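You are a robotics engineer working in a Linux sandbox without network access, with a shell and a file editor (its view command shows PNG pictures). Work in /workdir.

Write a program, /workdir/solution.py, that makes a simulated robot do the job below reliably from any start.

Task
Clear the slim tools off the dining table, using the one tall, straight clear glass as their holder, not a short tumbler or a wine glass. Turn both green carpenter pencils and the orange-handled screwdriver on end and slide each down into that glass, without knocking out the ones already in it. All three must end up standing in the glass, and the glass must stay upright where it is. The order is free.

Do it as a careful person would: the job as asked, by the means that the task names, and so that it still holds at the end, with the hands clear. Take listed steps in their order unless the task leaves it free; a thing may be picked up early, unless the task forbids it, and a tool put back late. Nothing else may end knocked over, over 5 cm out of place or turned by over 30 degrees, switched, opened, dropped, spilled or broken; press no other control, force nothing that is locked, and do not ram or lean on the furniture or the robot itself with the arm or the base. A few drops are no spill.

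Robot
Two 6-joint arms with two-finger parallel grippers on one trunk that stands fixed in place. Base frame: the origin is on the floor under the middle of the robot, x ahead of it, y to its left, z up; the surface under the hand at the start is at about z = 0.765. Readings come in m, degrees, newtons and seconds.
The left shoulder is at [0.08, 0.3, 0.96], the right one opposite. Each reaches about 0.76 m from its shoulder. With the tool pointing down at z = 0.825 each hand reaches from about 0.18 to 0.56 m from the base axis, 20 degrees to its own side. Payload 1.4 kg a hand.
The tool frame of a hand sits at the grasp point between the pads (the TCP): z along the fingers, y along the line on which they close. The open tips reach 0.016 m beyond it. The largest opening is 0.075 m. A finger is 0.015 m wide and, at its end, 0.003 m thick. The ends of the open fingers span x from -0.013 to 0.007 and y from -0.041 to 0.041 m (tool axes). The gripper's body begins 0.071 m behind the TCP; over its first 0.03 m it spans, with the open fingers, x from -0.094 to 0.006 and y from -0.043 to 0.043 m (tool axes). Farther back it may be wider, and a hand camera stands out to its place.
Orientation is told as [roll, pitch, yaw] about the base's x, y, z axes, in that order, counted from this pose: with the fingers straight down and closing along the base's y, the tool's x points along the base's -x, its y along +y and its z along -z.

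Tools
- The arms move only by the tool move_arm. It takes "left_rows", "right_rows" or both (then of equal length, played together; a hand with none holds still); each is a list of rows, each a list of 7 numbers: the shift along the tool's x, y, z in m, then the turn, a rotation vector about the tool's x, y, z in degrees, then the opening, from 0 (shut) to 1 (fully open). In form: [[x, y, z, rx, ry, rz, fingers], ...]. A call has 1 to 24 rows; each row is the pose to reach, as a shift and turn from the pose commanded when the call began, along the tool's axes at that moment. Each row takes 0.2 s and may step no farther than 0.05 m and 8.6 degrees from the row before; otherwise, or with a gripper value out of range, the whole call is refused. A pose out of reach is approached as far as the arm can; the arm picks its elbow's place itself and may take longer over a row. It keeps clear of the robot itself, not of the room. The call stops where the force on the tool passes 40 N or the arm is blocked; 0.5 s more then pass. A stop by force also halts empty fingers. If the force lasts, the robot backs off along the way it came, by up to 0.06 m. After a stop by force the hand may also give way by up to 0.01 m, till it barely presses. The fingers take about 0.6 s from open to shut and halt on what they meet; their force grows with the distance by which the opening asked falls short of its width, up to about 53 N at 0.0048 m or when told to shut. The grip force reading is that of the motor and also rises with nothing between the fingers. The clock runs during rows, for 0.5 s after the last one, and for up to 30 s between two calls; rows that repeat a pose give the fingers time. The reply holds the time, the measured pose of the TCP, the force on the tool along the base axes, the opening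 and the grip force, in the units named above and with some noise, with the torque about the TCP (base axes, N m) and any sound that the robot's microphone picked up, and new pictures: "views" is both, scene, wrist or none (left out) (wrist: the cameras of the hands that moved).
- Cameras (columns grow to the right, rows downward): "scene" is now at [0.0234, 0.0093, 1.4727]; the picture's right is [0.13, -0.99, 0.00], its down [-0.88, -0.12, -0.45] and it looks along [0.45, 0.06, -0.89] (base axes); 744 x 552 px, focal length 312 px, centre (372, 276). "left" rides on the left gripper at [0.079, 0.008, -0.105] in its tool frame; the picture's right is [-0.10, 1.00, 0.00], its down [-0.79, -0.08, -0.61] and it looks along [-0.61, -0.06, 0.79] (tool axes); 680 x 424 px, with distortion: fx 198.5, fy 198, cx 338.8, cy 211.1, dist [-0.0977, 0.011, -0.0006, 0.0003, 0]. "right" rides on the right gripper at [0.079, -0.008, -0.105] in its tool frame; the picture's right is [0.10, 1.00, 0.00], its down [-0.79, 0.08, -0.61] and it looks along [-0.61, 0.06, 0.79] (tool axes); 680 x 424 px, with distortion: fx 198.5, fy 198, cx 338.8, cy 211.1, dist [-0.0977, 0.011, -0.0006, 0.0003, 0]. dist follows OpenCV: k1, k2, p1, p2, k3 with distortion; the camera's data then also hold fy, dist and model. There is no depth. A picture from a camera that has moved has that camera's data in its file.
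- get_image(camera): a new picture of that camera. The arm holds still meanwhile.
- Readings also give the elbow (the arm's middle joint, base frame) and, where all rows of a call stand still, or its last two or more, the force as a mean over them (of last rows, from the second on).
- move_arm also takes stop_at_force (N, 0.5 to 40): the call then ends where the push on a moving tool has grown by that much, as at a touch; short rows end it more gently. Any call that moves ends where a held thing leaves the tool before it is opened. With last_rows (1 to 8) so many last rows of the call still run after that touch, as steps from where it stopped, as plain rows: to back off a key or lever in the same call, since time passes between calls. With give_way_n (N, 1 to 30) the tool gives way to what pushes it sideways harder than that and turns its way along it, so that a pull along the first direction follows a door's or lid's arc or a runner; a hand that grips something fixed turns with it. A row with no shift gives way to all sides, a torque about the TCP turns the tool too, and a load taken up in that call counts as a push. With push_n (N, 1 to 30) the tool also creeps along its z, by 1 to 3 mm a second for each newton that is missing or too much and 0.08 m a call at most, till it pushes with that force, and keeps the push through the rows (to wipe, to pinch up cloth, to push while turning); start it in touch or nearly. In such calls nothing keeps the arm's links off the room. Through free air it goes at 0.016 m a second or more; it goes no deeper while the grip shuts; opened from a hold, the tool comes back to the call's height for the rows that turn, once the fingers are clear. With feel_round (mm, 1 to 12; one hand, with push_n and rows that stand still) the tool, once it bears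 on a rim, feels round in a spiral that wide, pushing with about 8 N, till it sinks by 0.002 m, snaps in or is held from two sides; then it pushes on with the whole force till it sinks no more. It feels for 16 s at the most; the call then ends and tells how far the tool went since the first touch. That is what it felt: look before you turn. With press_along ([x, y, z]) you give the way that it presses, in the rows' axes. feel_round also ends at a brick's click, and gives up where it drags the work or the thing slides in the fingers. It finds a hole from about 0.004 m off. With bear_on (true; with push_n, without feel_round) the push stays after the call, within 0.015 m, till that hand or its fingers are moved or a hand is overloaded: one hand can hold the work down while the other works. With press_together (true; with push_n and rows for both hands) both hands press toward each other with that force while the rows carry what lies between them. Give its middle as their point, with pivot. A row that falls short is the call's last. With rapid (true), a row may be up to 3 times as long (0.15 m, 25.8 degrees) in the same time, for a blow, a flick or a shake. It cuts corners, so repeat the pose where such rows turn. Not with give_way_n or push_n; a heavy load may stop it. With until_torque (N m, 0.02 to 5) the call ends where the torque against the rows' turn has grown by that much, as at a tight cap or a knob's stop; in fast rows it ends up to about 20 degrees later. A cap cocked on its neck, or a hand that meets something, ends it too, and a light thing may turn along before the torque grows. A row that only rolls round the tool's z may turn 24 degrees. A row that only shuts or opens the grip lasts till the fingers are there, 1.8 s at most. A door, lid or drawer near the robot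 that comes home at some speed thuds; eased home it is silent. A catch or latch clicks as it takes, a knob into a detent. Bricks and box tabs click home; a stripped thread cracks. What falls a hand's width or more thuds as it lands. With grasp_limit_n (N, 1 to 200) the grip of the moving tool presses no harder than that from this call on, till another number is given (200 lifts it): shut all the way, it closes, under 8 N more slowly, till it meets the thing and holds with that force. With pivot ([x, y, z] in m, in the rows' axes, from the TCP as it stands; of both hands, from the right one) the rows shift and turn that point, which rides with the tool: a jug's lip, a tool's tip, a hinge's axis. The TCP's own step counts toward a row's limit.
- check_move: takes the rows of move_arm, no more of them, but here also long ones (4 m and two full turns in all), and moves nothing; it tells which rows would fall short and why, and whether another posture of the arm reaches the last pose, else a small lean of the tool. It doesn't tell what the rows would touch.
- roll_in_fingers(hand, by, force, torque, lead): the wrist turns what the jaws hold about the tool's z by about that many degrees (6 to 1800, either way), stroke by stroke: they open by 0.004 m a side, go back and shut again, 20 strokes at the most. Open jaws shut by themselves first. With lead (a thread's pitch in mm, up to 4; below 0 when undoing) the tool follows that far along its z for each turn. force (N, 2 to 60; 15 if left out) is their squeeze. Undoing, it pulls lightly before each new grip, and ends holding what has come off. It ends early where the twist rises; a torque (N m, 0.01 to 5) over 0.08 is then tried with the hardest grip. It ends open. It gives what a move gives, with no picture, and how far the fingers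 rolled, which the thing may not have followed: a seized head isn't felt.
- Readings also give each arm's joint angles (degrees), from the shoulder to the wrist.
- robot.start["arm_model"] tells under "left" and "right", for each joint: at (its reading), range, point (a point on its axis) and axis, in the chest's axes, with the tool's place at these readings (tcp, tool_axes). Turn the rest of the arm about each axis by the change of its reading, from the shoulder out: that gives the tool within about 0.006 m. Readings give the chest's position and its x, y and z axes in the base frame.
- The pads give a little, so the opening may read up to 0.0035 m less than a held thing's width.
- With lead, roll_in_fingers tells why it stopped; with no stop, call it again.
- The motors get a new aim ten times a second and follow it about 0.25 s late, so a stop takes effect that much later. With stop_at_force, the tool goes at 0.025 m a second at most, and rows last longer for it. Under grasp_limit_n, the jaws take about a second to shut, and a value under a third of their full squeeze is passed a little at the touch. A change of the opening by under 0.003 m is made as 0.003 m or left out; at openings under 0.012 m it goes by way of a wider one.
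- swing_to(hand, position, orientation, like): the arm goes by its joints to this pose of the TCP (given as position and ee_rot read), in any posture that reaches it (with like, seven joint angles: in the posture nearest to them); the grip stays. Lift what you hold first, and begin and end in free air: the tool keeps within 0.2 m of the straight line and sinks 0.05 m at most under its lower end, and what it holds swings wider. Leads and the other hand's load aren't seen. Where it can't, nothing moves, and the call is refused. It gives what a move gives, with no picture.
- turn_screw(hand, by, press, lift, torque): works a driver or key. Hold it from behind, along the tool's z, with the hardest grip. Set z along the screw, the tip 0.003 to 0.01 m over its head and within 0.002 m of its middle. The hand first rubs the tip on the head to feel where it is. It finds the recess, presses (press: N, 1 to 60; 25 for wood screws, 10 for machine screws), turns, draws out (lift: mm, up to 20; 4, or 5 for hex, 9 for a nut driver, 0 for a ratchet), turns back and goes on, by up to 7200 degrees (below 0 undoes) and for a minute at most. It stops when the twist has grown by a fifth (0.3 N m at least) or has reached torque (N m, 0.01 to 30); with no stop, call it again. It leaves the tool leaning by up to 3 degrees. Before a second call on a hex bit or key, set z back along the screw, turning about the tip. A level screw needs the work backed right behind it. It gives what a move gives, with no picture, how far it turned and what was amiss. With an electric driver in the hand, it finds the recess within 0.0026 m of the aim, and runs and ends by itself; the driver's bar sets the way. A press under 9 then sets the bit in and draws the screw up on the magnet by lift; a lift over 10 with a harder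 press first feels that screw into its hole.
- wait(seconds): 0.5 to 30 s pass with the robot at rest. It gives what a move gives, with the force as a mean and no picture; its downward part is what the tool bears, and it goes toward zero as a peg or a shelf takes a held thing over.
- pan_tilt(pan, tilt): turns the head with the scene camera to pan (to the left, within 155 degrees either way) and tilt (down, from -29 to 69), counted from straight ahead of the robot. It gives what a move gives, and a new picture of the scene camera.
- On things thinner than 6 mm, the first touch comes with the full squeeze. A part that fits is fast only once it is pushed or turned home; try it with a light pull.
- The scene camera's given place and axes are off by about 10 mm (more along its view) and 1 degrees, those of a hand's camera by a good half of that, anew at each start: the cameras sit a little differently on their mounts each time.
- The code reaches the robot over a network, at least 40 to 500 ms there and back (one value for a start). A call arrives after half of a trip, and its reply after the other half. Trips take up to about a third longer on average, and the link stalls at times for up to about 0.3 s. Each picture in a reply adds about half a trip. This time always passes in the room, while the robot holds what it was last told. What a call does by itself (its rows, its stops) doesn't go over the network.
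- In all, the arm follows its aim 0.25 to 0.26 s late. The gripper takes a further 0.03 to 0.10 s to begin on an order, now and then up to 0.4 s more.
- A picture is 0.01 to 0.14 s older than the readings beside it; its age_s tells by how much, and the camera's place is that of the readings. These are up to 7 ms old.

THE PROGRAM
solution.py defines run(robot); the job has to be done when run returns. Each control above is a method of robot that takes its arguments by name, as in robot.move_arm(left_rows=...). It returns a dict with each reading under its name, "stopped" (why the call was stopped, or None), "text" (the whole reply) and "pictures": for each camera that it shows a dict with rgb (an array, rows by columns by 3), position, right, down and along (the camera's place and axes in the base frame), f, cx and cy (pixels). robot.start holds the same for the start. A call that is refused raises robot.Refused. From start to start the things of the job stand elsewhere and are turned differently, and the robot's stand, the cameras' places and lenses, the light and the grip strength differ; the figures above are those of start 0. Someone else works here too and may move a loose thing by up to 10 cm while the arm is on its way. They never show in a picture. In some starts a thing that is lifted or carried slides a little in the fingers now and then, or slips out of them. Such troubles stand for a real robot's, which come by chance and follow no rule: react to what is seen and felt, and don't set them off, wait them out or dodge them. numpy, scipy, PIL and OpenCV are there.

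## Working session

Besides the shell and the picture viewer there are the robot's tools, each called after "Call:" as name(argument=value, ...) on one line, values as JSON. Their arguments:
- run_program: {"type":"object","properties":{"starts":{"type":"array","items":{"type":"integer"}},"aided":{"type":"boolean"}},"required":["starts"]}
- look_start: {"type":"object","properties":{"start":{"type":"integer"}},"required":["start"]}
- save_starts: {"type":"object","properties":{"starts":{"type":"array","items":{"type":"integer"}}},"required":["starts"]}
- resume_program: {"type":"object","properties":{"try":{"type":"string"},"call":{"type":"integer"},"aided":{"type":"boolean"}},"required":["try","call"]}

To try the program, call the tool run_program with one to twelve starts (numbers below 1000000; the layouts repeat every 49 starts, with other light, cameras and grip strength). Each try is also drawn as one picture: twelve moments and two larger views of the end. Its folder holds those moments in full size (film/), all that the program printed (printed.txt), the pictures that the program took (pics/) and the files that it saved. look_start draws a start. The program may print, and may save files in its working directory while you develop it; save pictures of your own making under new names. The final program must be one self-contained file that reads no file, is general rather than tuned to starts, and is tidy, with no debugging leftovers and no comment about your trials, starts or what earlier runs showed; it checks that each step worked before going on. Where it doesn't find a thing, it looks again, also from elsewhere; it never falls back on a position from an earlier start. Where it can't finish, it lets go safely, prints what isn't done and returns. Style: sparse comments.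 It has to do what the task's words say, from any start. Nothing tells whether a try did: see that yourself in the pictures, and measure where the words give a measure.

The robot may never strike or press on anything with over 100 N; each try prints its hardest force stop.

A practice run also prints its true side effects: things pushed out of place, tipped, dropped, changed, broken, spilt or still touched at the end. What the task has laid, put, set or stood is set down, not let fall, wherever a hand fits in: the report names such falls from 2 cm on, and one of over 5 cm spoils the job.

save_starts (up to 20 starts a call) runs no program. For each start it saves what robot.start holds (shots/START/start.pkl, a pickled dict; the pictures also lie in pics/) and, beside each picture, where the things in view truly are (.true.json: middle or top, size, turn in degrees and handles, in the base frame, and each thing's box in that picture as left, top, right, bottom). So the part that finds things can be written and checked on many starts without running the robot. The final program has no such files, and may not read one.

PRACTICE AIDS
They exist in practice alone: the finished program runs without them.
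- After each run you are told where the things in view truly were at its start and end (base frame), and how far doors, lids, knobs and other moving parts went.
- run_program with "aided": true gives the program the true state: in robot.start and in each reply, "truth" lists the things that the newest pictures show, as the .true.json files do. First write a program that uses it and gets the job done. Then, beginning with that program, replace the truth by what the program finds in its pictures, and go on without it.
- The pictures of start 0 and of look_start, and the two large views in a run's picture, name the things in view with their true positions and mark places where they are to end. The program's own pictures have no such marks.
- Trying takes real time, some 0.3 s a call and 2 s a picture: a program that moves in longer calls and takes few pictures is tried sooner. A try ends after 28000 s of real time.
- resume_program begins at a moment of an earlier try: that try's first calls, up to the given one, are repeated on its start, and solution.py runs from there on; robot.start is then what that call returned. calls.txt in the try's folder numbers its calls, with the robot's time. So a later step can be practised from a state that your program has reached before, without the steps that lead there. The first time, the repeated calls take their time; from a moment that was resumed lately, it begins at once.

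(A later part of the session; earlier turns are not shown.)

View /workdir/dev/a.png

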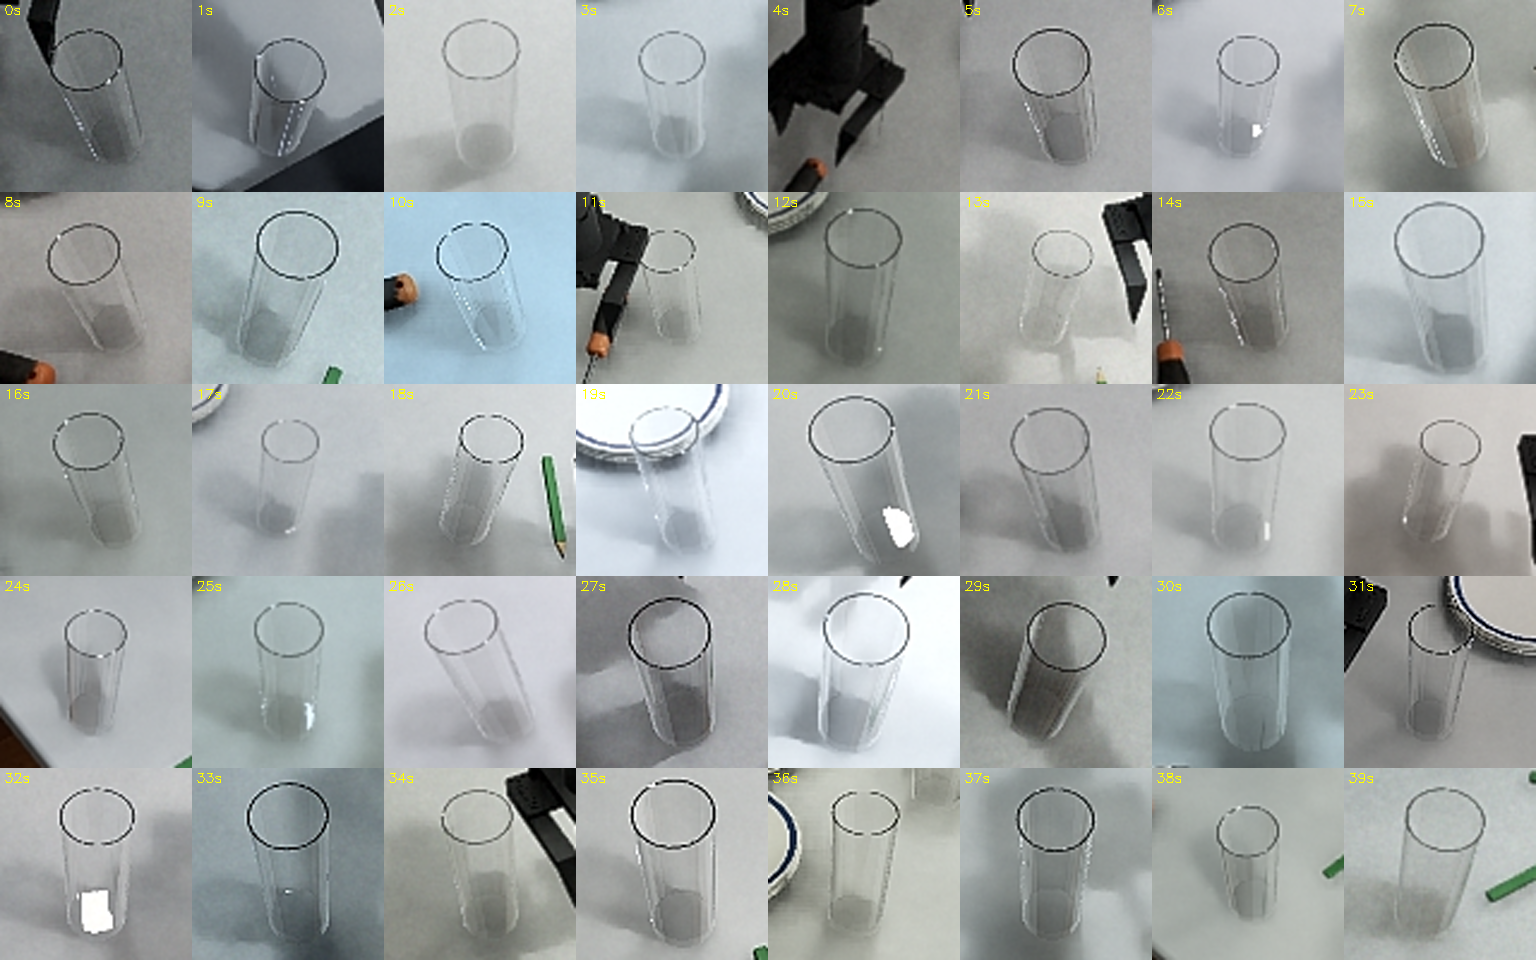

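View /workdir/dev/b.png

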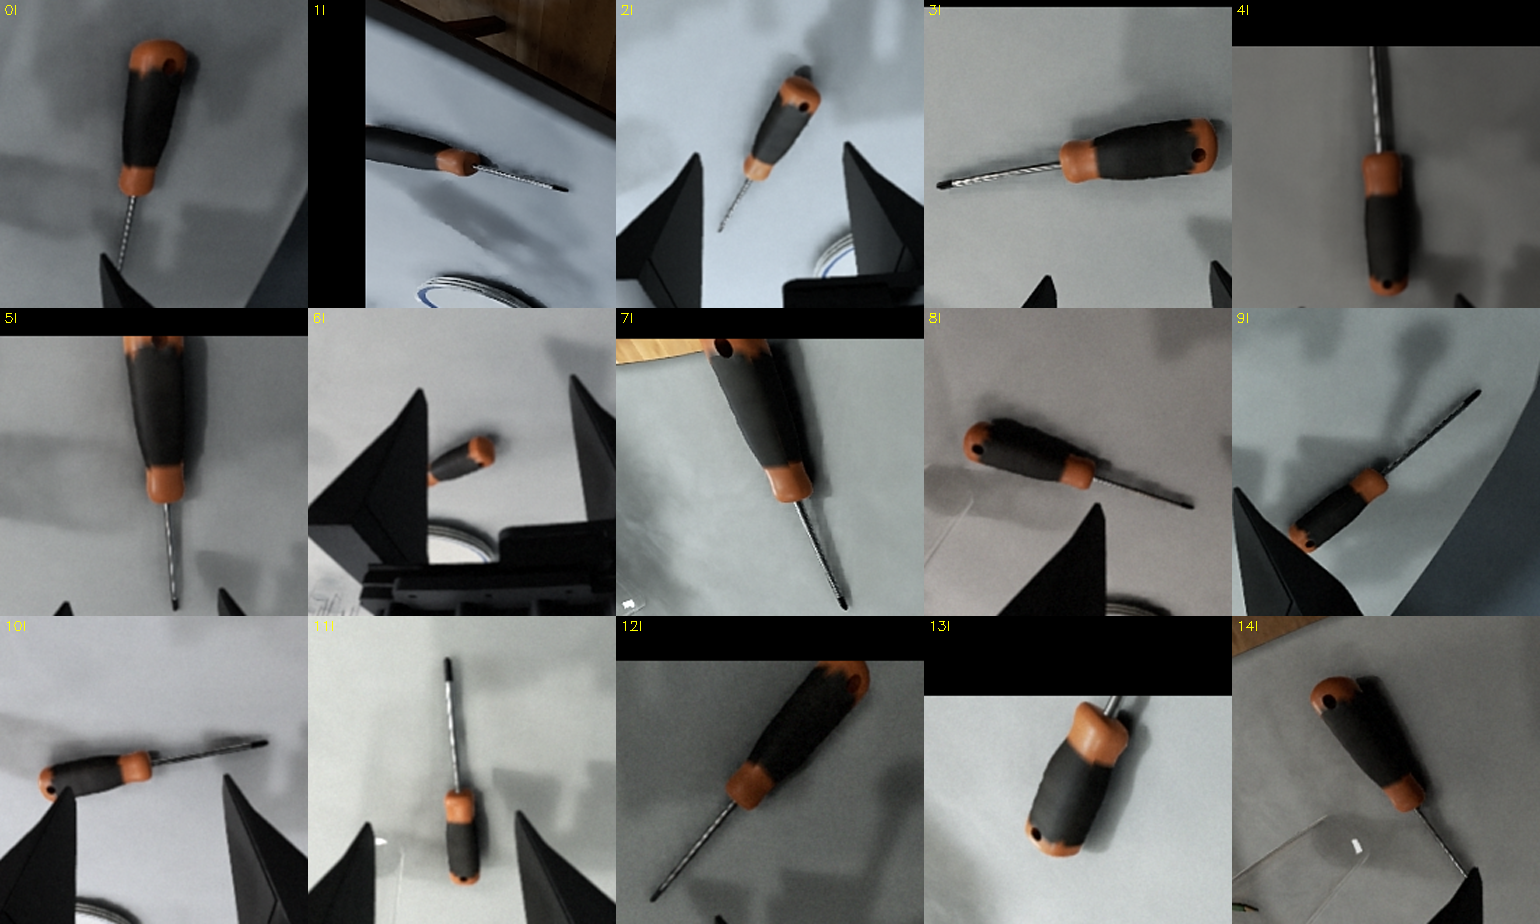

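```bash
cd /workdir; cat > dev/k0.py <<'E'
import pickle,numpy as np
from scipy.spatial.transform import Rotation as Rot
np.set_printoptions(precision=4,suppress=True,linewidth=200)
for s in [0,1,39]:
  st=pickle.load(open(f'shots/{s}/start.pkl','rb'))
  for h in ['left','right']:
    m=st['arm_model'][h]
    ax=np.array(m['axis'],float);pt=np.array(m['point'],float);tcp=np.array(m['tcp']);R=np.array(m['tool_axes']).T
    zero=np.array([0,0,0,90,0,90,0])
    for j in range(7):
        if j==2: continue
        Q=Rot.from_rotvec(ax[j]/np.linalg.norm(ax[j])*np.radians(zero[j]-m['at'][j])).as_matrix()
        for k in range(j+1,7):
            ax[k]=Q@ax[k];pt[k]=Q@(pt[k]-pt[j])+pt[j]
        tcp=Q@(tcp-pt[j])+pt[j];R=Q@R
    print(s,h,m['at']);print(np.c_[ax,pt]);print(tcp,R.T.ravel())
E
python3 dev/k0.py
```

```text
0 left [0.24, 26.53, 0.0, 92.25, 62.04, 90.36, 0.28]
[[ 0.      0.     -1.      0.06    0.3    -0.0409]
 [ 0.      1.      0.      0.08    0.3     0.    ]
 [ 0.      0.      0.      0.08    0.3     0.    ]
 [ 0.      1.      0.      0.08    0.3     0.264 ]
 [ 0.      1.      0.      0.325   0.3     0.324 ]
 [-0.0001 -0.      1.      0.3989  0.3     0.3635]
 [-1.      0.0001 -0.0001  0.4342  0.3     0.324 ]]
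[0.5652 0.3    0.28  ] [ 0.0001  0.0001 -1.      0.0001  1.      0.0001  1.     -0.0001  0.0001]
0 right [0.25, 26.61, 0.0, 93.13, 59.61, 90.3, -0.33]
[[ 0.      0.      1.      0.06   -0.3    -0.0409]
 [ 0.0001  1.      0.      0.08   -0.3     0.    ]
 [ 0.      0.      0.      0.08   -0.3     0.    ]
 [ 0.0001  1.      0.      0.0801 -0.3     0.264 ]
 [ 0.0001  1.      0.      0.3251 -0.3     0.324 ]
 [ 0.0001 -0.     -1.      0.399  -0.3     0.3635]
 [ 1.     -0.0001  0.0001  0.4344 -0.3     0.324 ]]
[ 0.5654 -0.3001  0.28  ] [ 0.0001 -0.0001 -1.      0.0001  1.     -0.0001  1.     -0.0001  0.0001]
1 left [-0.04, 26.65, 0.0, 93.28, 59.76, 90.31, -0.27]
[[ 0.      0.     -1.      0.06    0.3    -0.0409]
 [-0.      1.      0.      0.08    0.3    -0.    ]
 [ 0.      0.      0.      0.08    0.3    -0.    ]
 [-0.      1.      0.      0.08    0.3     0.2639]
 [-0.      1.      0.      0.325   0.2999  0.324 ]
 [ 0.      0.      1.      0.399   0.3     0.3635]
 [-1.      0.      0.      0.4343  0.2999  0.324 ]]
[0.5653 0.3    0.28  ] [ 0.      0.0001 -1.     -0.0001  1.      0.0001  1.     -0.     -0.    ]
1 right [0.12, 52.27, 0.0, 53.21, 74.83, 90.43, -0.28]
[[ 0.      0.      1.      0.06   -0.3    -0.0409]
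 [-0.      1.      0.      0.08   -0.2999  0.    ]
 [ 0.      0.      0.      0.08   -0.2999  0.    ]
 [-0.      1.      0.      0.08   -0.3     0.264 ]
 [-0.      1.      0.      0.325  -0.3     0.324 ]
 [ 0.      0.     -1.      0.399  -0.3     0.3635]
 [ 1.      0.     -0.      0.4343 -0.3     0.324 ]]
[ 0.5653 -0.3     0.28  ] [ 0. -0. -1.  0.  1.  0.  1.  0. -0.]
39 left [-0.29, 26.72, 0.0, 93.22, 59.83, 90.34, -0.26]
[[ 0.      0.     -1.      0.06    0.3    -0.0409]
 [ 0.0001  1.      0.      0.08    0.3     0.    ]
 [ 0.      0.      0.      0.08    0.3     0.    ]
 [ 0.0001  1.      0.      0.08    0.3     0.264 ]
 [ 0.0001  1.      0.      0.3249  0.3     0.324 ]
 [-0.0002  0.      1.      0.399   0.3     0.3636]
 [-1.      0.     -0.0002  0.4342  0.3     0.3241]]
[0.5652 0.3    0.2801] [ 0.0002 -0.     -1.      0.      1.     -0.      1.     -0.      0.0002]
39 right [-62.01, 23.26, 0.0, 98.17, 58.03, 90.49, -61.84]
[[ 0.      0.      1.      0.06   -0.3    -0.0409]
 [-0.0001  1.      0.      0.08   -0.3     0.    ]
 [ 0.      0.      0.      0.08   -0.3     0.    ]
 [-0.0001  1.      0.      0.08   -0.3     0.264 ]
 [-0.0001  1.     -0.      0.325  -0.2999  0.324 ]
 [ 0.0001  0.     -1.0001  0.399  -0.3     0.3635]
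 [ 1.      0.0001  0.0001  0.4343 -0.2999  0.3241]]
[ 0.5653 -0.2999  0.28  ] [ 0.      0.0001 -1.     -0.0001  1.      0.0001  1.      0.0001  0.0001]
```

```bash
cd /workdir; cat > dev/kin.py <<'E'
import numpy as np
from scipy.spatial.transform import Rotation as Rot

SIDE = {"left": 1.0, "right": -1.0}
R_REF = np.array([[0.0, 0, 1], [0, 1, 0], [-1, 0, 0]])
UPPER, FORE_X, FORE_Z, WRIST, HAND, CRANK = 0.264, 0.245, 0.06, 0.074, 0.1663, 0.044
LOW = np.radians([-148, -88, -88, -88, -88, -118])
HIGH = np.radians([148, 118, 85, 88, 88, 118])

def rx(a):
    c, s = np.cos(a), np.sin(a); return np.array([[1, 0, 0], [0, c, -s], [0, s, c]])
def ry(a):
    c, s = np.cos(a), np.sin(a); return np.array([[c, 0, s], [0, 1, 0], [-s, 0, c]])
def rz(a):
    c, s = np.cos(a), np.sin(a); return np.array([[c, -s, 0], [s, c, 0], [0, 0, 1]])

def q_of(hand, ang):
    k = SIDE[hand]
    return np.radians([-k * ang[0], ang[1], ang[3] - 90, ang[4], k * (ang[5] - 90), -k * ang[6]])

def chain(hand, q):
    base = np.array([0.06, 0.3 * SIDE[hand], 0.96])
    R = rz(q[0]); sh = base + R @ [0.02, 0, 0]; axes=[np.array([0,0,1.]),R[:,1],R[:,1],R[:,1]]
    R = R @ ry(q[1]); el = sh + R @ [0, 0, UPPER]
    R = R @ ry(q[2]); wp = el + R @ [FORE_X, 0, FORE_Z]
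    R = R @ ry(q[3]); wy = wp + R @ [WRIST, 0, 0]; axes.append(R[:,2])
    R = R @ rz(q[4]); axes.append(R[:,0]); R = R @ rx(q[5])
    return np.array([base, sh, el, wp, wy, wy]), np.array(axes), wy + R @ [HAND, 0, -CRANK], R @ R_REF

def fk(hand, q):
    return chain(hand, q)[2:]

def ik(hand, p, R, margin=0.03):
    w = p - CRANK * R[:, 0] - HAND * R[:, 2] - [0.06, 0.3 * SIDE[hand], 0.96]
    a = np.arctan2(w[1], w[0])
    M = rz(-a) @ R @ R_REF.T
    f = np.arcsin(np.clip(M[1, 0], -1, 1)); th = np.arctan2(-M[2, 0], M[0, 0]); r = np.arctan2(-M[1, 2], M[1, 1])
    x = np.hypot(w[0], w[1]) - 0.02 - WRIST * np.cos(th); z = w[2] + WRIST * np.sin(th)
    fore = np.hypot(FORE_X, FORE_Z)
    c = (x * x + z * z - UPPER ** 2 - fore ** 2) / (2 * UPPER * fore)
    if abs(c) > 1: return None
    bend = np.arccos(c)
    s = np.arctan2(x, z) - np.arctan2(fore * np.sin(bend), UPPER + fore * c)
    e = bend - np.arctan2(FORE_X, FORE_Z)
    q = np.array([a, s, e, (th - s - e + np.pi) % (2 * np.pi) - np.pi, f, r])
    return q if np.all(q > LOW + margin) and np.all(q < HIGH - margin) else None

def rot_of(e):
    return Rot.from_euler("xyz", e, degrees=True).as_matrix() @ np.diag([-1.0, 1, -1])
def euler_of(R):
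    return Rot.from_matrix(R @ np.diag([-1.0, 1, -1])).as_euler("xyz", degrees=True)
E
cat > dev/exp1_body.py <<'E'

import pickle, os
LOG=[]
class Arm:
    def __init__(s, robot, hand):
        s.r, s.h = robot, hand
        s.p=np.array(robot.start[hand+"_position"]); s.R=rot_of(robot.start[hand+"_ee_rot"]); s.g=1.0
    def go(s, p, R=None, g=None, joint=False, hold=0, step=0.04, **kw):
        R = s.R if R is None else R; g = s.g if g is None else g; p=np.array(p,float)
        poses=[]
        if joint:
            q0,q1=ik(s.h,s.p,s.R,-0.1),ik(s.h,p,R)
            n=1
            while True:
                poses=[fk(s.h,q0+(q1-q0)*i/n) for i in range(n+1)]
                if all(np.linalg.norm(a[0]-b[0])<step and Rot.from_matrix(a[1].T@b[1]).magnitude()<np.radians(8) for a,b in zip(poses,poses[1:])): break
                n+=1
            poses=poses[1:]
        else:
            rv=Rot.from_matrix(s.R.T@R).as_rotvec()
            n=int(max(np.linalg.norm(p-s.p)/step,np.linalg.norm(rv)/np.radians(8)))+1
            poses=[(s.p+(p-s.p)*i/n,s.R@Rot.from_rotvec(rv*i/n).as_matrix()) for i in range(1,n+1)]
        poses+= [poses[-1]]*hold
        while poses:
            part,poses=poses[:18],poses[18:]
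            rows=[[*map(float,s.R.T@(a-s.p)),*map(float,Rot.from_matrix(s.R.T@b).as_rotvec(degrees=True)),float(g)] for a,b in part]
            k=dict(kw)
            if poses: k.pop("views",None)
            rep=s.r.move_arm(**{s.h+"_rows":rows},**k)
            s.p,s.R=part[-1]; s.g=g
        LOG.append(dict(hand=s.h,cp=s.p,cR=s.R,rep={k:(v if k!="pictures" else {c:{a:b for a,b in d.items() if a!="rgb"} for c,d in v.items()}) for k,v in rep.items()}))
        print(s.h,"t",rep["time"],"cmd",s.p.round(4),"err",((np.array(rep[s.h+"_position"])-s.p)*1000).round(1),Rot.from_matrix(rot_of(rep[s.h+"_ee_rot"])@s.R.T).as_rotvec(degrees=True).round(1),rep[s.h+"_force"],rep[s.h+"_width"],rep["stopped"])
        return rep
def thing(rep,name):
    tr=rep["truth"]; tr=tr["things"] if isinstance(tr,dict) else tr
    return [t for t in tr if name in t["name"]]
E
cat > dev/exp1.py <<'E'
def run(robot):
    print(os.getcwd(), os.path.exists('/workdir/dev/kin.py'))
    print(robot.start["truth"])
    L,Rr=Arm(robot,"left"),Arm(robot,"right")
    print(robot.check_move(left_rows=[[0,0,-0.1,0,0,0,1],[-0.9,0,-0.1,0,0,0,1]])["text"])
    rep=L.go(L.p+[0,0,0.1]); print(rep["text"]); print(rep.keys()); print(rep.get("truth"))
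    Rr.go(Rr.p+[0,0,0.1])
    sd=thing(robot.start,"screw")[0]
    h=np.array(sd["handles"][0]); d=np.array(sd["centre"])-h; d/=np.linalg.norm(d)
    z=np.array([0,0,-1.]); R=np.c_[d,np.cross(z,d),z]
    if ik("left",h,R) is None: R=R@rz(np.pi)
    L.go(h+[0,0,0.1],R,joint=True,views="both")
    L.go(h+[0,0,0.04],views="wrist")
    for dz in (0.02,0.015,0.01,0.005,0.0,-0.005,-0.01): L.go(h+[0,0,dz],hold=1)
    L.go(h+[0,0,0.003],views="wrist")
    rep=L.go(L.p,g=0,views="both"); print(thing(rep,"screw"))
    rep=L.go(L.p+[0,0,0.15],views="both"); print(thing(rep,"screw"))
    rep=L.go(L.p+[0,0,0.15]); print(thing(rep,"screw"))
    pickle.dump(LOG,open("log.pkl","wb"))
E
cat dev/kin.py dev/exp1_body.py dev/exp1.py > solution.py
python3 -c "
import sys; sys.path.insert(0,'dev')
from kin import *
import pickle
for s in (0,1,39):
  st=pickle.load(open(f'shots/{s}/start.pkl','rb'))
  for h in SIDE:
    q=q_of(h,st[h+'_joint angles']);p,R=fk(h,q);print(p-st[h+'_position'],euler_of(R)-st[h+'_ee_rot'],abs(ik(h,p,R)-q).max())
"
```

```text
[0.00037982 0.0004627  0.0004946 ] [ 0.00365978 -0.10210396  0.10001495] 6.730727086790012e-16
[ 2.92003995e-04 -2.15373146e-04 -2.88857586e-05] [-0.00366119  0.00158038 -0.09998182] 1.6653345369377348e-16
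[-4.63897871e-04 -9.88799643e-05 -4.37065969e-04] [ 0.00104307  0.10157352 -0.09999769] 8.881784197001252e-16
[ 0.00035157 -0.00013083 -0.0001731 ] [ 1.57624845e-03  2.09025636e-03 -3.14103003e-06] 4.440892098500626e-16
[ 0.00046817 -0.0001282   0.00021076] [ 1.56666950e-03 -9.84251058e-02  4.30640702e-08] 8.881784197001252e-16
[ 6.20775065e-06 -6.17738424e-05 -1.11477091e-04] [ 0.02307043  0.0043574  -0.00338891] 5.828670879282072e-16
```

Call:
run_program(starts=[3], aided=true)

```text
start 3: the program ran to its end; ended at 23 s after 16 calls; force stops 0; side effects: screwdriver is still touched; picture: runs/003_start3/film.png
truly, at the start (base frame, m): carpenter pencil middle [0.289, -0.198, 0.768], turned -151.0 degrees; tall glass middle [0.453, -0.026, 0.84], turned -12.0 degrees; carpenter pencil middle [0.333, -0.331, 0.768], turned -31.0 degrees; cross screwdriver middle [0.36, 0.257, 0.78], turned -89.0 degrees; vegetable oil bottle middle [0.6, -0.636, 0.905], turned 101.0 degrees; lid middle [0.6, -0.636, 1.036], turned 101.0 degrees
truly, at the end (base frame, m): carpenter pencil middle [0.289, -0.198, 0.768], turned -151.0 degrees; tall glass middle [0.453, -0.026, 0.84], turned -12.0 degrees; carpenter pencil middle [0.333, -0.331, 0.768], turned -31.0 degrees; cross screwdriver middle [0.358, 0.258, 1.029], turned -89.0 degrees; lid middle [0.6, -0.636, 1.036], turned 101.0 degrees; vegetable oil bottle middle [0.6, -0.636, 0.905], turned 101.0 degrees
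': -31.0, 'tilt': 0, 'foot_top_z': [0.765, 0.772]}, {'name': 'cross screwdriver', 'centre': [0.36, 0.257, 0.78], 'size': [0.204, 0.034, 0.031], 'yaw': -89.0, 'tilt': 0, 'foot_top_z': [0.765, 0.796], 'handles': [[0.359, 0.313, 0.78]]}, {'name': 'vegetable oil bottle', 'centre': [0.6, -0.636, 0.905], 'size': [0.08, 0.08, 0.273], 'yaw': 101.0, 'tilt': 0, 'foot_top_z': [0.769, 1.042]}, {'name': 'lid', 'centre': [0.6, -0.636, 1.036], 'size': [0.037, 0.037, 0.018], 'yaw': 101.0, 'tilt': 0, 'foot_top_z': [1.027, 1.045]}]
right t 3.1 cmd [ 0.3968 -0.3017  0.9845] err [-1.5  0.  -5.8] [-0.   0.9  0. ] [-0.5, -1.4, -3.1] 0.075 None
left t 6.3 cmd [0.359 0.313 0.88 ] err [ 0.1 -0.9 -1. ] [-0.   0.3 -0.3] [5.8, 1.8, 0.3] 0.075 None
left t 7.8 cmd [0.359 0.313 0.82 ] err [3.5 0.4 3.2] [ 0.2 -0.7 -0.1] [1.2, -0.8, 3.4] 0.075 None
left t 9.1 cmd [0.359 0.313 0.8  ] err [2.4 0.1 3.3] [ 0.1 -0.6 -0.1] [0.1, -0.1, 1.1] 0.075 None
left t 10.3 cmd [0.359 0.313 0.795] err [2.4 0.4 3. ] [ 0.1 -0.5 -0.1] [-1.9, -1.6, 1.9] 0.075 None
left t 11.4 cmd [0.359 0.313 0.79 ] err [3.  0.4 3.5] [ 0.2 -0.6 -0.1] [0.1, -0.7, 0.7] 0.075 None
left t 12.7 cmd [0.359 0.313 0.785] err [2.2 0.2 2.4] [ 0.1 -0.5 -0.1] [-0.8, -0.7, 2.2] 0.075 None
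left t 13.9 cmd [0.359 0.313 0.78 ] err [2.9 0.2 3.1] [ 0.2 -0.6 -0.1] [1.2, -0.2, 2.0] 0.075 None
left t 15.1 cmd [0.359 0.313 0.775] err [2.7 0.  5.6] [ 0.1 -0.6 -0.1] [-0.1, 0.1, 3.7] 0.075 None
left t 16.3 cmd [0.359 0.313 0.77 ] err [ 2.7  0.  10.4] [ 0.1 -0.6 -0.1] [-0.4, -0.2, 9.3] 0.075 None
left t 17.3 cmd [0.359 0.313 0.783] err [ 0.  -0.4 -1.9] [-0.   0.  -0.1] [1.8, -0.9, -1.4] 0.075 None
left t 19.4 cmd [0.359 0.313 0.783] err [-1.  -0.6 -1.7] [-0.1  0.2 -0.2] [0.8, 0.7, -0.3] 0.033 None
[{'name': 'cross screwdriver', 'centre': [0.36, 0.257, 0.78], 'size': [0.204, 0.034, 0.031], 'yaw': -89.0, 'tilt': 0, 'foot_top_z': [0.765, 0.796], 'handles': [[0.358, 0.313, 0.78]]}]
left t 21.2 cmd [0.359 0.313 0.933] err [-3.  -0.8 -5.9] [-0.2  0.9 -0.2] [0.7, -0.9, -3.0] 0.0328 None
[{'name': 'cross screwdriver', 'centre': [0.357, 0.257, 0.926], 'size': [0.204, 0.034, 0.031], 'yaw': -89.0, 'tilt': 1, 'foot_top_z': [0.91, 0.941], 'handles': [[0.356, 0.313, 0.925]]}]
left t 22.9 cmd [0.359 0.313 1.083] err [ -2.2  -0.1 -52.2] [-0.1  0.2 -0.1] [-5.0, -0.9, -5.1] 0.0328 None
[{'name': 'cross screwdriver', 'centre': [0.358, 0.258, 1.029], 'size': [0.204, 0.034, 0.031], 'yaw': -89.0, 'tilt': 0, 'foot_top_z': [1.014, 1.045], 'handles': [[0.356, 0.314, 1.029]]}]
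```

```bash
cd /workdir; ls -R runs/003_start3 | head -70; cut -c1-400 runs/003_start3/printed.txt | head -40; cat runs/003_start3/calls.txt | cut -c1-200
```

```text
runs/003_start3:
calls.txt
film
film.png
log.pkl
pics
printed.txt
solution.py

runs/003_start3/film:
00_0s.png
01_6s.png
02_6s.png
03_11s.png
04_11s.png
05_17s.png
06_17s.png
07_19s.png
08_19s.png
09_21s.png
10_21s.png
11_23s.png

runs/003_start3/pics:
000_left.json
000_left.png
000_right.json
000_right.png
000_scene.json
000_scene.png
004_left.json
004_left.png
004_scene.json
004_scene.png
005_left.json
005_left.png
014_left.json
014_left.png
016_left.json
016_left.png
016_scene.json
016_scene.png
017_left.json
017_left.png
017_scene.json
017_scene.png
/workdir/runs/003_start3 True
[{'name': 'carpenter pencil', 'centre': [0.289, -0.198, 0.768], 'size': [0.142, 0.013, 0.007], 'yaw': -151.0, 'tilt': 0, 'foot_top_z': [0.765, 0.772]}, {'name': 'tall glass', 'centre': [0.453, -0.026, 0.84], 'size': [0.064, 0.064, 0.15], 'yaw': -12.0, 'tilt': 0, 'foot_top_z': [0.765, 0.915]}, {'name': 'carpenter pencil', 'centre': [0.333, -0.331, 0.768], 'size': [0.142, 0.013, 0.007], 'yaw': -31.0
left hand would fall short: row 2 (row 2: joint 4 at its end (1 is at the shoulder); short by 0.858 m and 0.0 degrees; no clear posture reaches the last pose from here)
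left t 1.6 cmd [0.3965 0.2992 0.9856] err [-2.3 -0.1 -6. ] [ 0.   0.9 -0. ] [-2.5, 0.4, -3.4] 0.075 None
time: 1.6
left_position: [0.3942, 0.2991, 0.9796]
left_ee_rot: [0.3, 1.0, -0.6]
left_force: [-2.5, 0.4, -3.4]
left_moment: [-0.05, -0.05, 0.0]
left_width: 0.075
left_finger_force: 0.0
left_joint angles: [0.4, 24.9, 0.0, 74.4, 81.7, 90.3, -0.3]
left_elbow: [0.191, 0.299, 1.199]
right_position: [0.3968, -0.3018, 0.8845]
right_ee_rot: [0.0, 0.0, 0.1]
right_force: [0.8, -0.1, 0.1]
right_moment: [-0.03, 0.0, -0.01]
right_width: 0.075
right_finger_force: 0.1
right_joint angles: [-0.3, 26.7, 0.0, 93.4, 59.8, 90.0, -0.3]
right_elbow: [0.1989, -0.3009, 1.196]
left joints allow a turn about the tool's z of: [120.0, -120.0]
chest position: [0.0001, 0.0001, 0.9601]
chest axes: [[1.0, 0.0, 0.0], [0.0, 1.0, 0.0], [0.0, 0.0, 1.0]]
head pan, tilt: [-6.6, 57.0]
dict_keys(['stopped', 'text', 'time', 'left_position', 'left_ee_rot', 'left_force', 'left_moment', 'left_width', 'left_finger_force', 'left_joint angles', 'left_elbow', 'right_position', 'right_ee_rot', 'right_force', 'right_moment', 'right_width', 'right_finger_force', 'right_joint angles', 'right_elbow', "left joints allow a turn about the tool's z of", 'chest position', 'chest axes', 'head pan,
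[{'name': 'carpenter pencil', 'centre': [0.289, -0.198, 0.768], 'size': [0.142, 0.013, 0.007], 'yaw': -151.0, 'tilt': 0, 'foot_top_z': [0.765, 0.772]}, {'name': 'tall glass', 'centre': [0.453, -0.026, 0.84], 'size': [0.064, 0.064, 0.15], 'yaw': -12.0, 'tilt': 0, 'foot_top_z': [0.765, 0.915]}, {'name': 'carpenter pencil', 'centre': [0.333, -0.331, 0.768], 'size': [0.142, 0.013, 0.007], 'yaw': -31.0
right t 3.1 cmd [ 0.3968 -0.3017  0.9845] err [-1.5  0.  -5.8] [-0.   0.9  0. ] [-0.5, -1.4, -3.1] 0.075 None
left t 6.3 cmd [0.359 0.313 0.88 ] err [ 0.1 -0.9 -1. ] [-0.   0.3 -0.3] [5.8, 1.8, 0.3] 0.075 None
left t 7.8 cmd [0.359 0.313 0.82 ] err [3.5 0.4 3.2] [ 0.2 -0.7 -0.1] [1.2, -0.8, 3.4] 0.075 None
left t 9.1 cmd [0.359 0.313 0.8  ] err [2.4 0.1 3.3] [ 0.1 -0.6 -0.1] [0.1, -0.1, 1.1] 0.075 None
left t 10.3 cmd [0.359 0.313 0.795] err [2.4 0.4 3. ] [ 0.1 -0.5 -0.1] [-1.9, -1.6, 1.9] 0.075 None
left t 11.4 cmd [0.359 0.313 0.79 ] err [3.  0.4 3.5] [ 0.2 -0.6 -0.1] [0.1, -0.7, 0.7] 0.075 None
left t 12.7 cmd [0.359 0.313 0.785] err [2.2 0.2 2.4] [ 0.1 -0.5 -0.1] [-0.8, -0.7, 2.2] 0.075 None
left t 13.9 cmd [0.359 0.313 0.78 ] err [2.9 0.2 3.1] [ 0.2 -0.6 -0.1] [1.2, -0.2, 2.0] 0.075 None
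left t 15.1 cmd [0.359 0.313 0.775] err [2.7 0.  5.6] [ 0.1 -0.6 -0.1] [-0.1, 0.1, 3.7] 0.075 None
left t 16.3 cmd [0.359 0.313 0.77 ] err [ 2.7  0.  10.4] [ 0.1 -0.6 -0.1] [-0.4, -0.2, 9.3] 0.075 None
left t 17.3 cmd [0.359 0.313 0.783] err [ 0.  -0.4 -1.9] [-0.   0.  -0.1] [1.8, -0.9, -1.4] 0.075 None
left t 19.4 cmd [0.359 0.313 0.783] err [-1.  -0.6 -1.7] [-0.1  0.2 -0.2] [0.8, 0.7, -0.3] 0.033 None
[{'name': 'cross screwdriver', 'centre': [0.36, 0.257, 0.78], 'size': [0.204, 0.034, 0.031], 'yaw': -89.0, 'tilt': 0, 'foot_top_z': [0.765, 0.796], 'handles': [[0.358, 0.313, 0.78]]}]
1 0.2 s check_move
2 1.6 s move_arm
3 3.1 s move_arm
4 6.3 s move_arm
5 7.8 s move_arm
6 9.1 s move_arm
7 10.3 s move_arm
8 11.4 s move_arm
9 12.7 s move_arm
10 13.9 s move_arm
11 15.1 s move_arm
12 16.3 s move_arm
13 17.3 s move_arm
14 19.4 s move_arm
15 21.2 s move_arm
16 22.9 s move_arm
```

View /workdir/runs/003_start3/film.png

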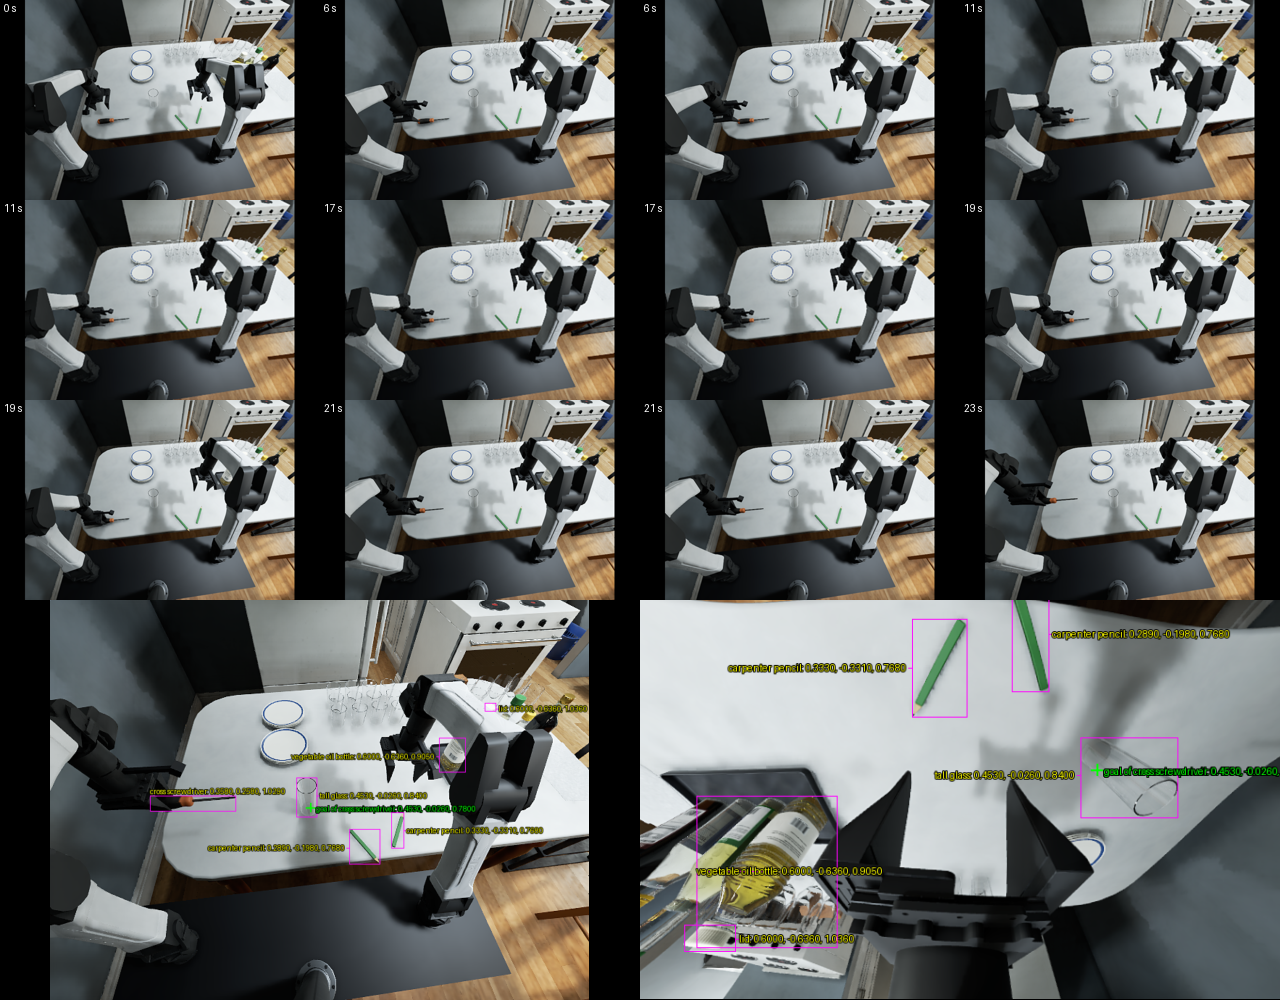

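```bash
cd /workdir; cat > dev/exp2.py <<'E'
def run(robot):
    rng=np.random.default_rng(0)
    A={h:Arm(robot,h) for h in SIDE}
    for a in A.values(): a.go(a.p+[0,0,0.11])
    sd=thing(robot.start,"screw")[0]; G=np.array(thing(robot.start,"tall")[0]["centre"])
    h=np.array(sd["handles"][0]); d=np.array(sd["centre"])-h; d/=np.linalg.norm(d)
    L=A["left" if h[1]>0 else "right"]
    z=np.array([0,0,-1.]); R=np.c_[d,np.cross(z,d),z]
    if ik(L.h,h,R) is None: R=R@rz(np.pi)
    L.go(h+[0,0,0.21],R,joint=True,views="both")
    L.go(h+[0,0,0.04],views="wrist")
    L.go(h+[0,0,-0.01],hold=1)
    L.go(h+[0,0,0.003])
    rep=L.go(L.p,g=0,views="wrist")
    rep=L.go(L.p+[0,0,0.21],views="wrist")
    LOG.clear()
    def ok(q):
        pts,_,p,R=chain(L.h,q)
        for o in [(0,0,0.02),(0.17,0,0),(-0.17,0,0),(0.12,0,-0.12),(-0.11,0,-0.07)]:
            w=p+R@o
            if w[2]<0.82 or (w[2]<0.96 and (np.linalg.norm(w[:2]-G[:2])<0.13 or w[0]<0.2)) or w[0]<0.12: return False
            if w[1]*SIDE[L.h]<-0.1 or w[1]*SIDE[L.h]>0.42 or (w[0]>0.65 and w[2]<0.98): return False
        return pts[3][2]>0.95 and pts[4][2]>0.9
    n=0
    for t in range(20000):
        p=np.array([rng.uniform(0.25,0.7),rng.uniform(-0.1,0.4)*SIDE[L.h],rng.uniform(0.82,1.12)])
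        R=rz(rng.uniform(-1.5,1.5))@ry(rng.uniform(-0.1,1.6))@rx(rng.uniform(-1.8,1.8)*rng.integers(2))@R_REF
        q=ik(L.h,p,R,0.1)
        if q is None or abs(q[4])>1.1: continue
        q0=ik(L.h,L.p,L.R,-0.1)
        if not all(ok(q0+(q-q0)*u) for u in np.linspace(0.1,1,15)): continue
        rep=L.go(p,R,joint=True,hold=1); n+=1
        if n>=45: break
    pickle.dump(LOG,open("log.pkl","wb"))
E
cat dev/kin.py dev/exp1_body.py dev/exp2.py > solution.py
```

```text
(no output)
```

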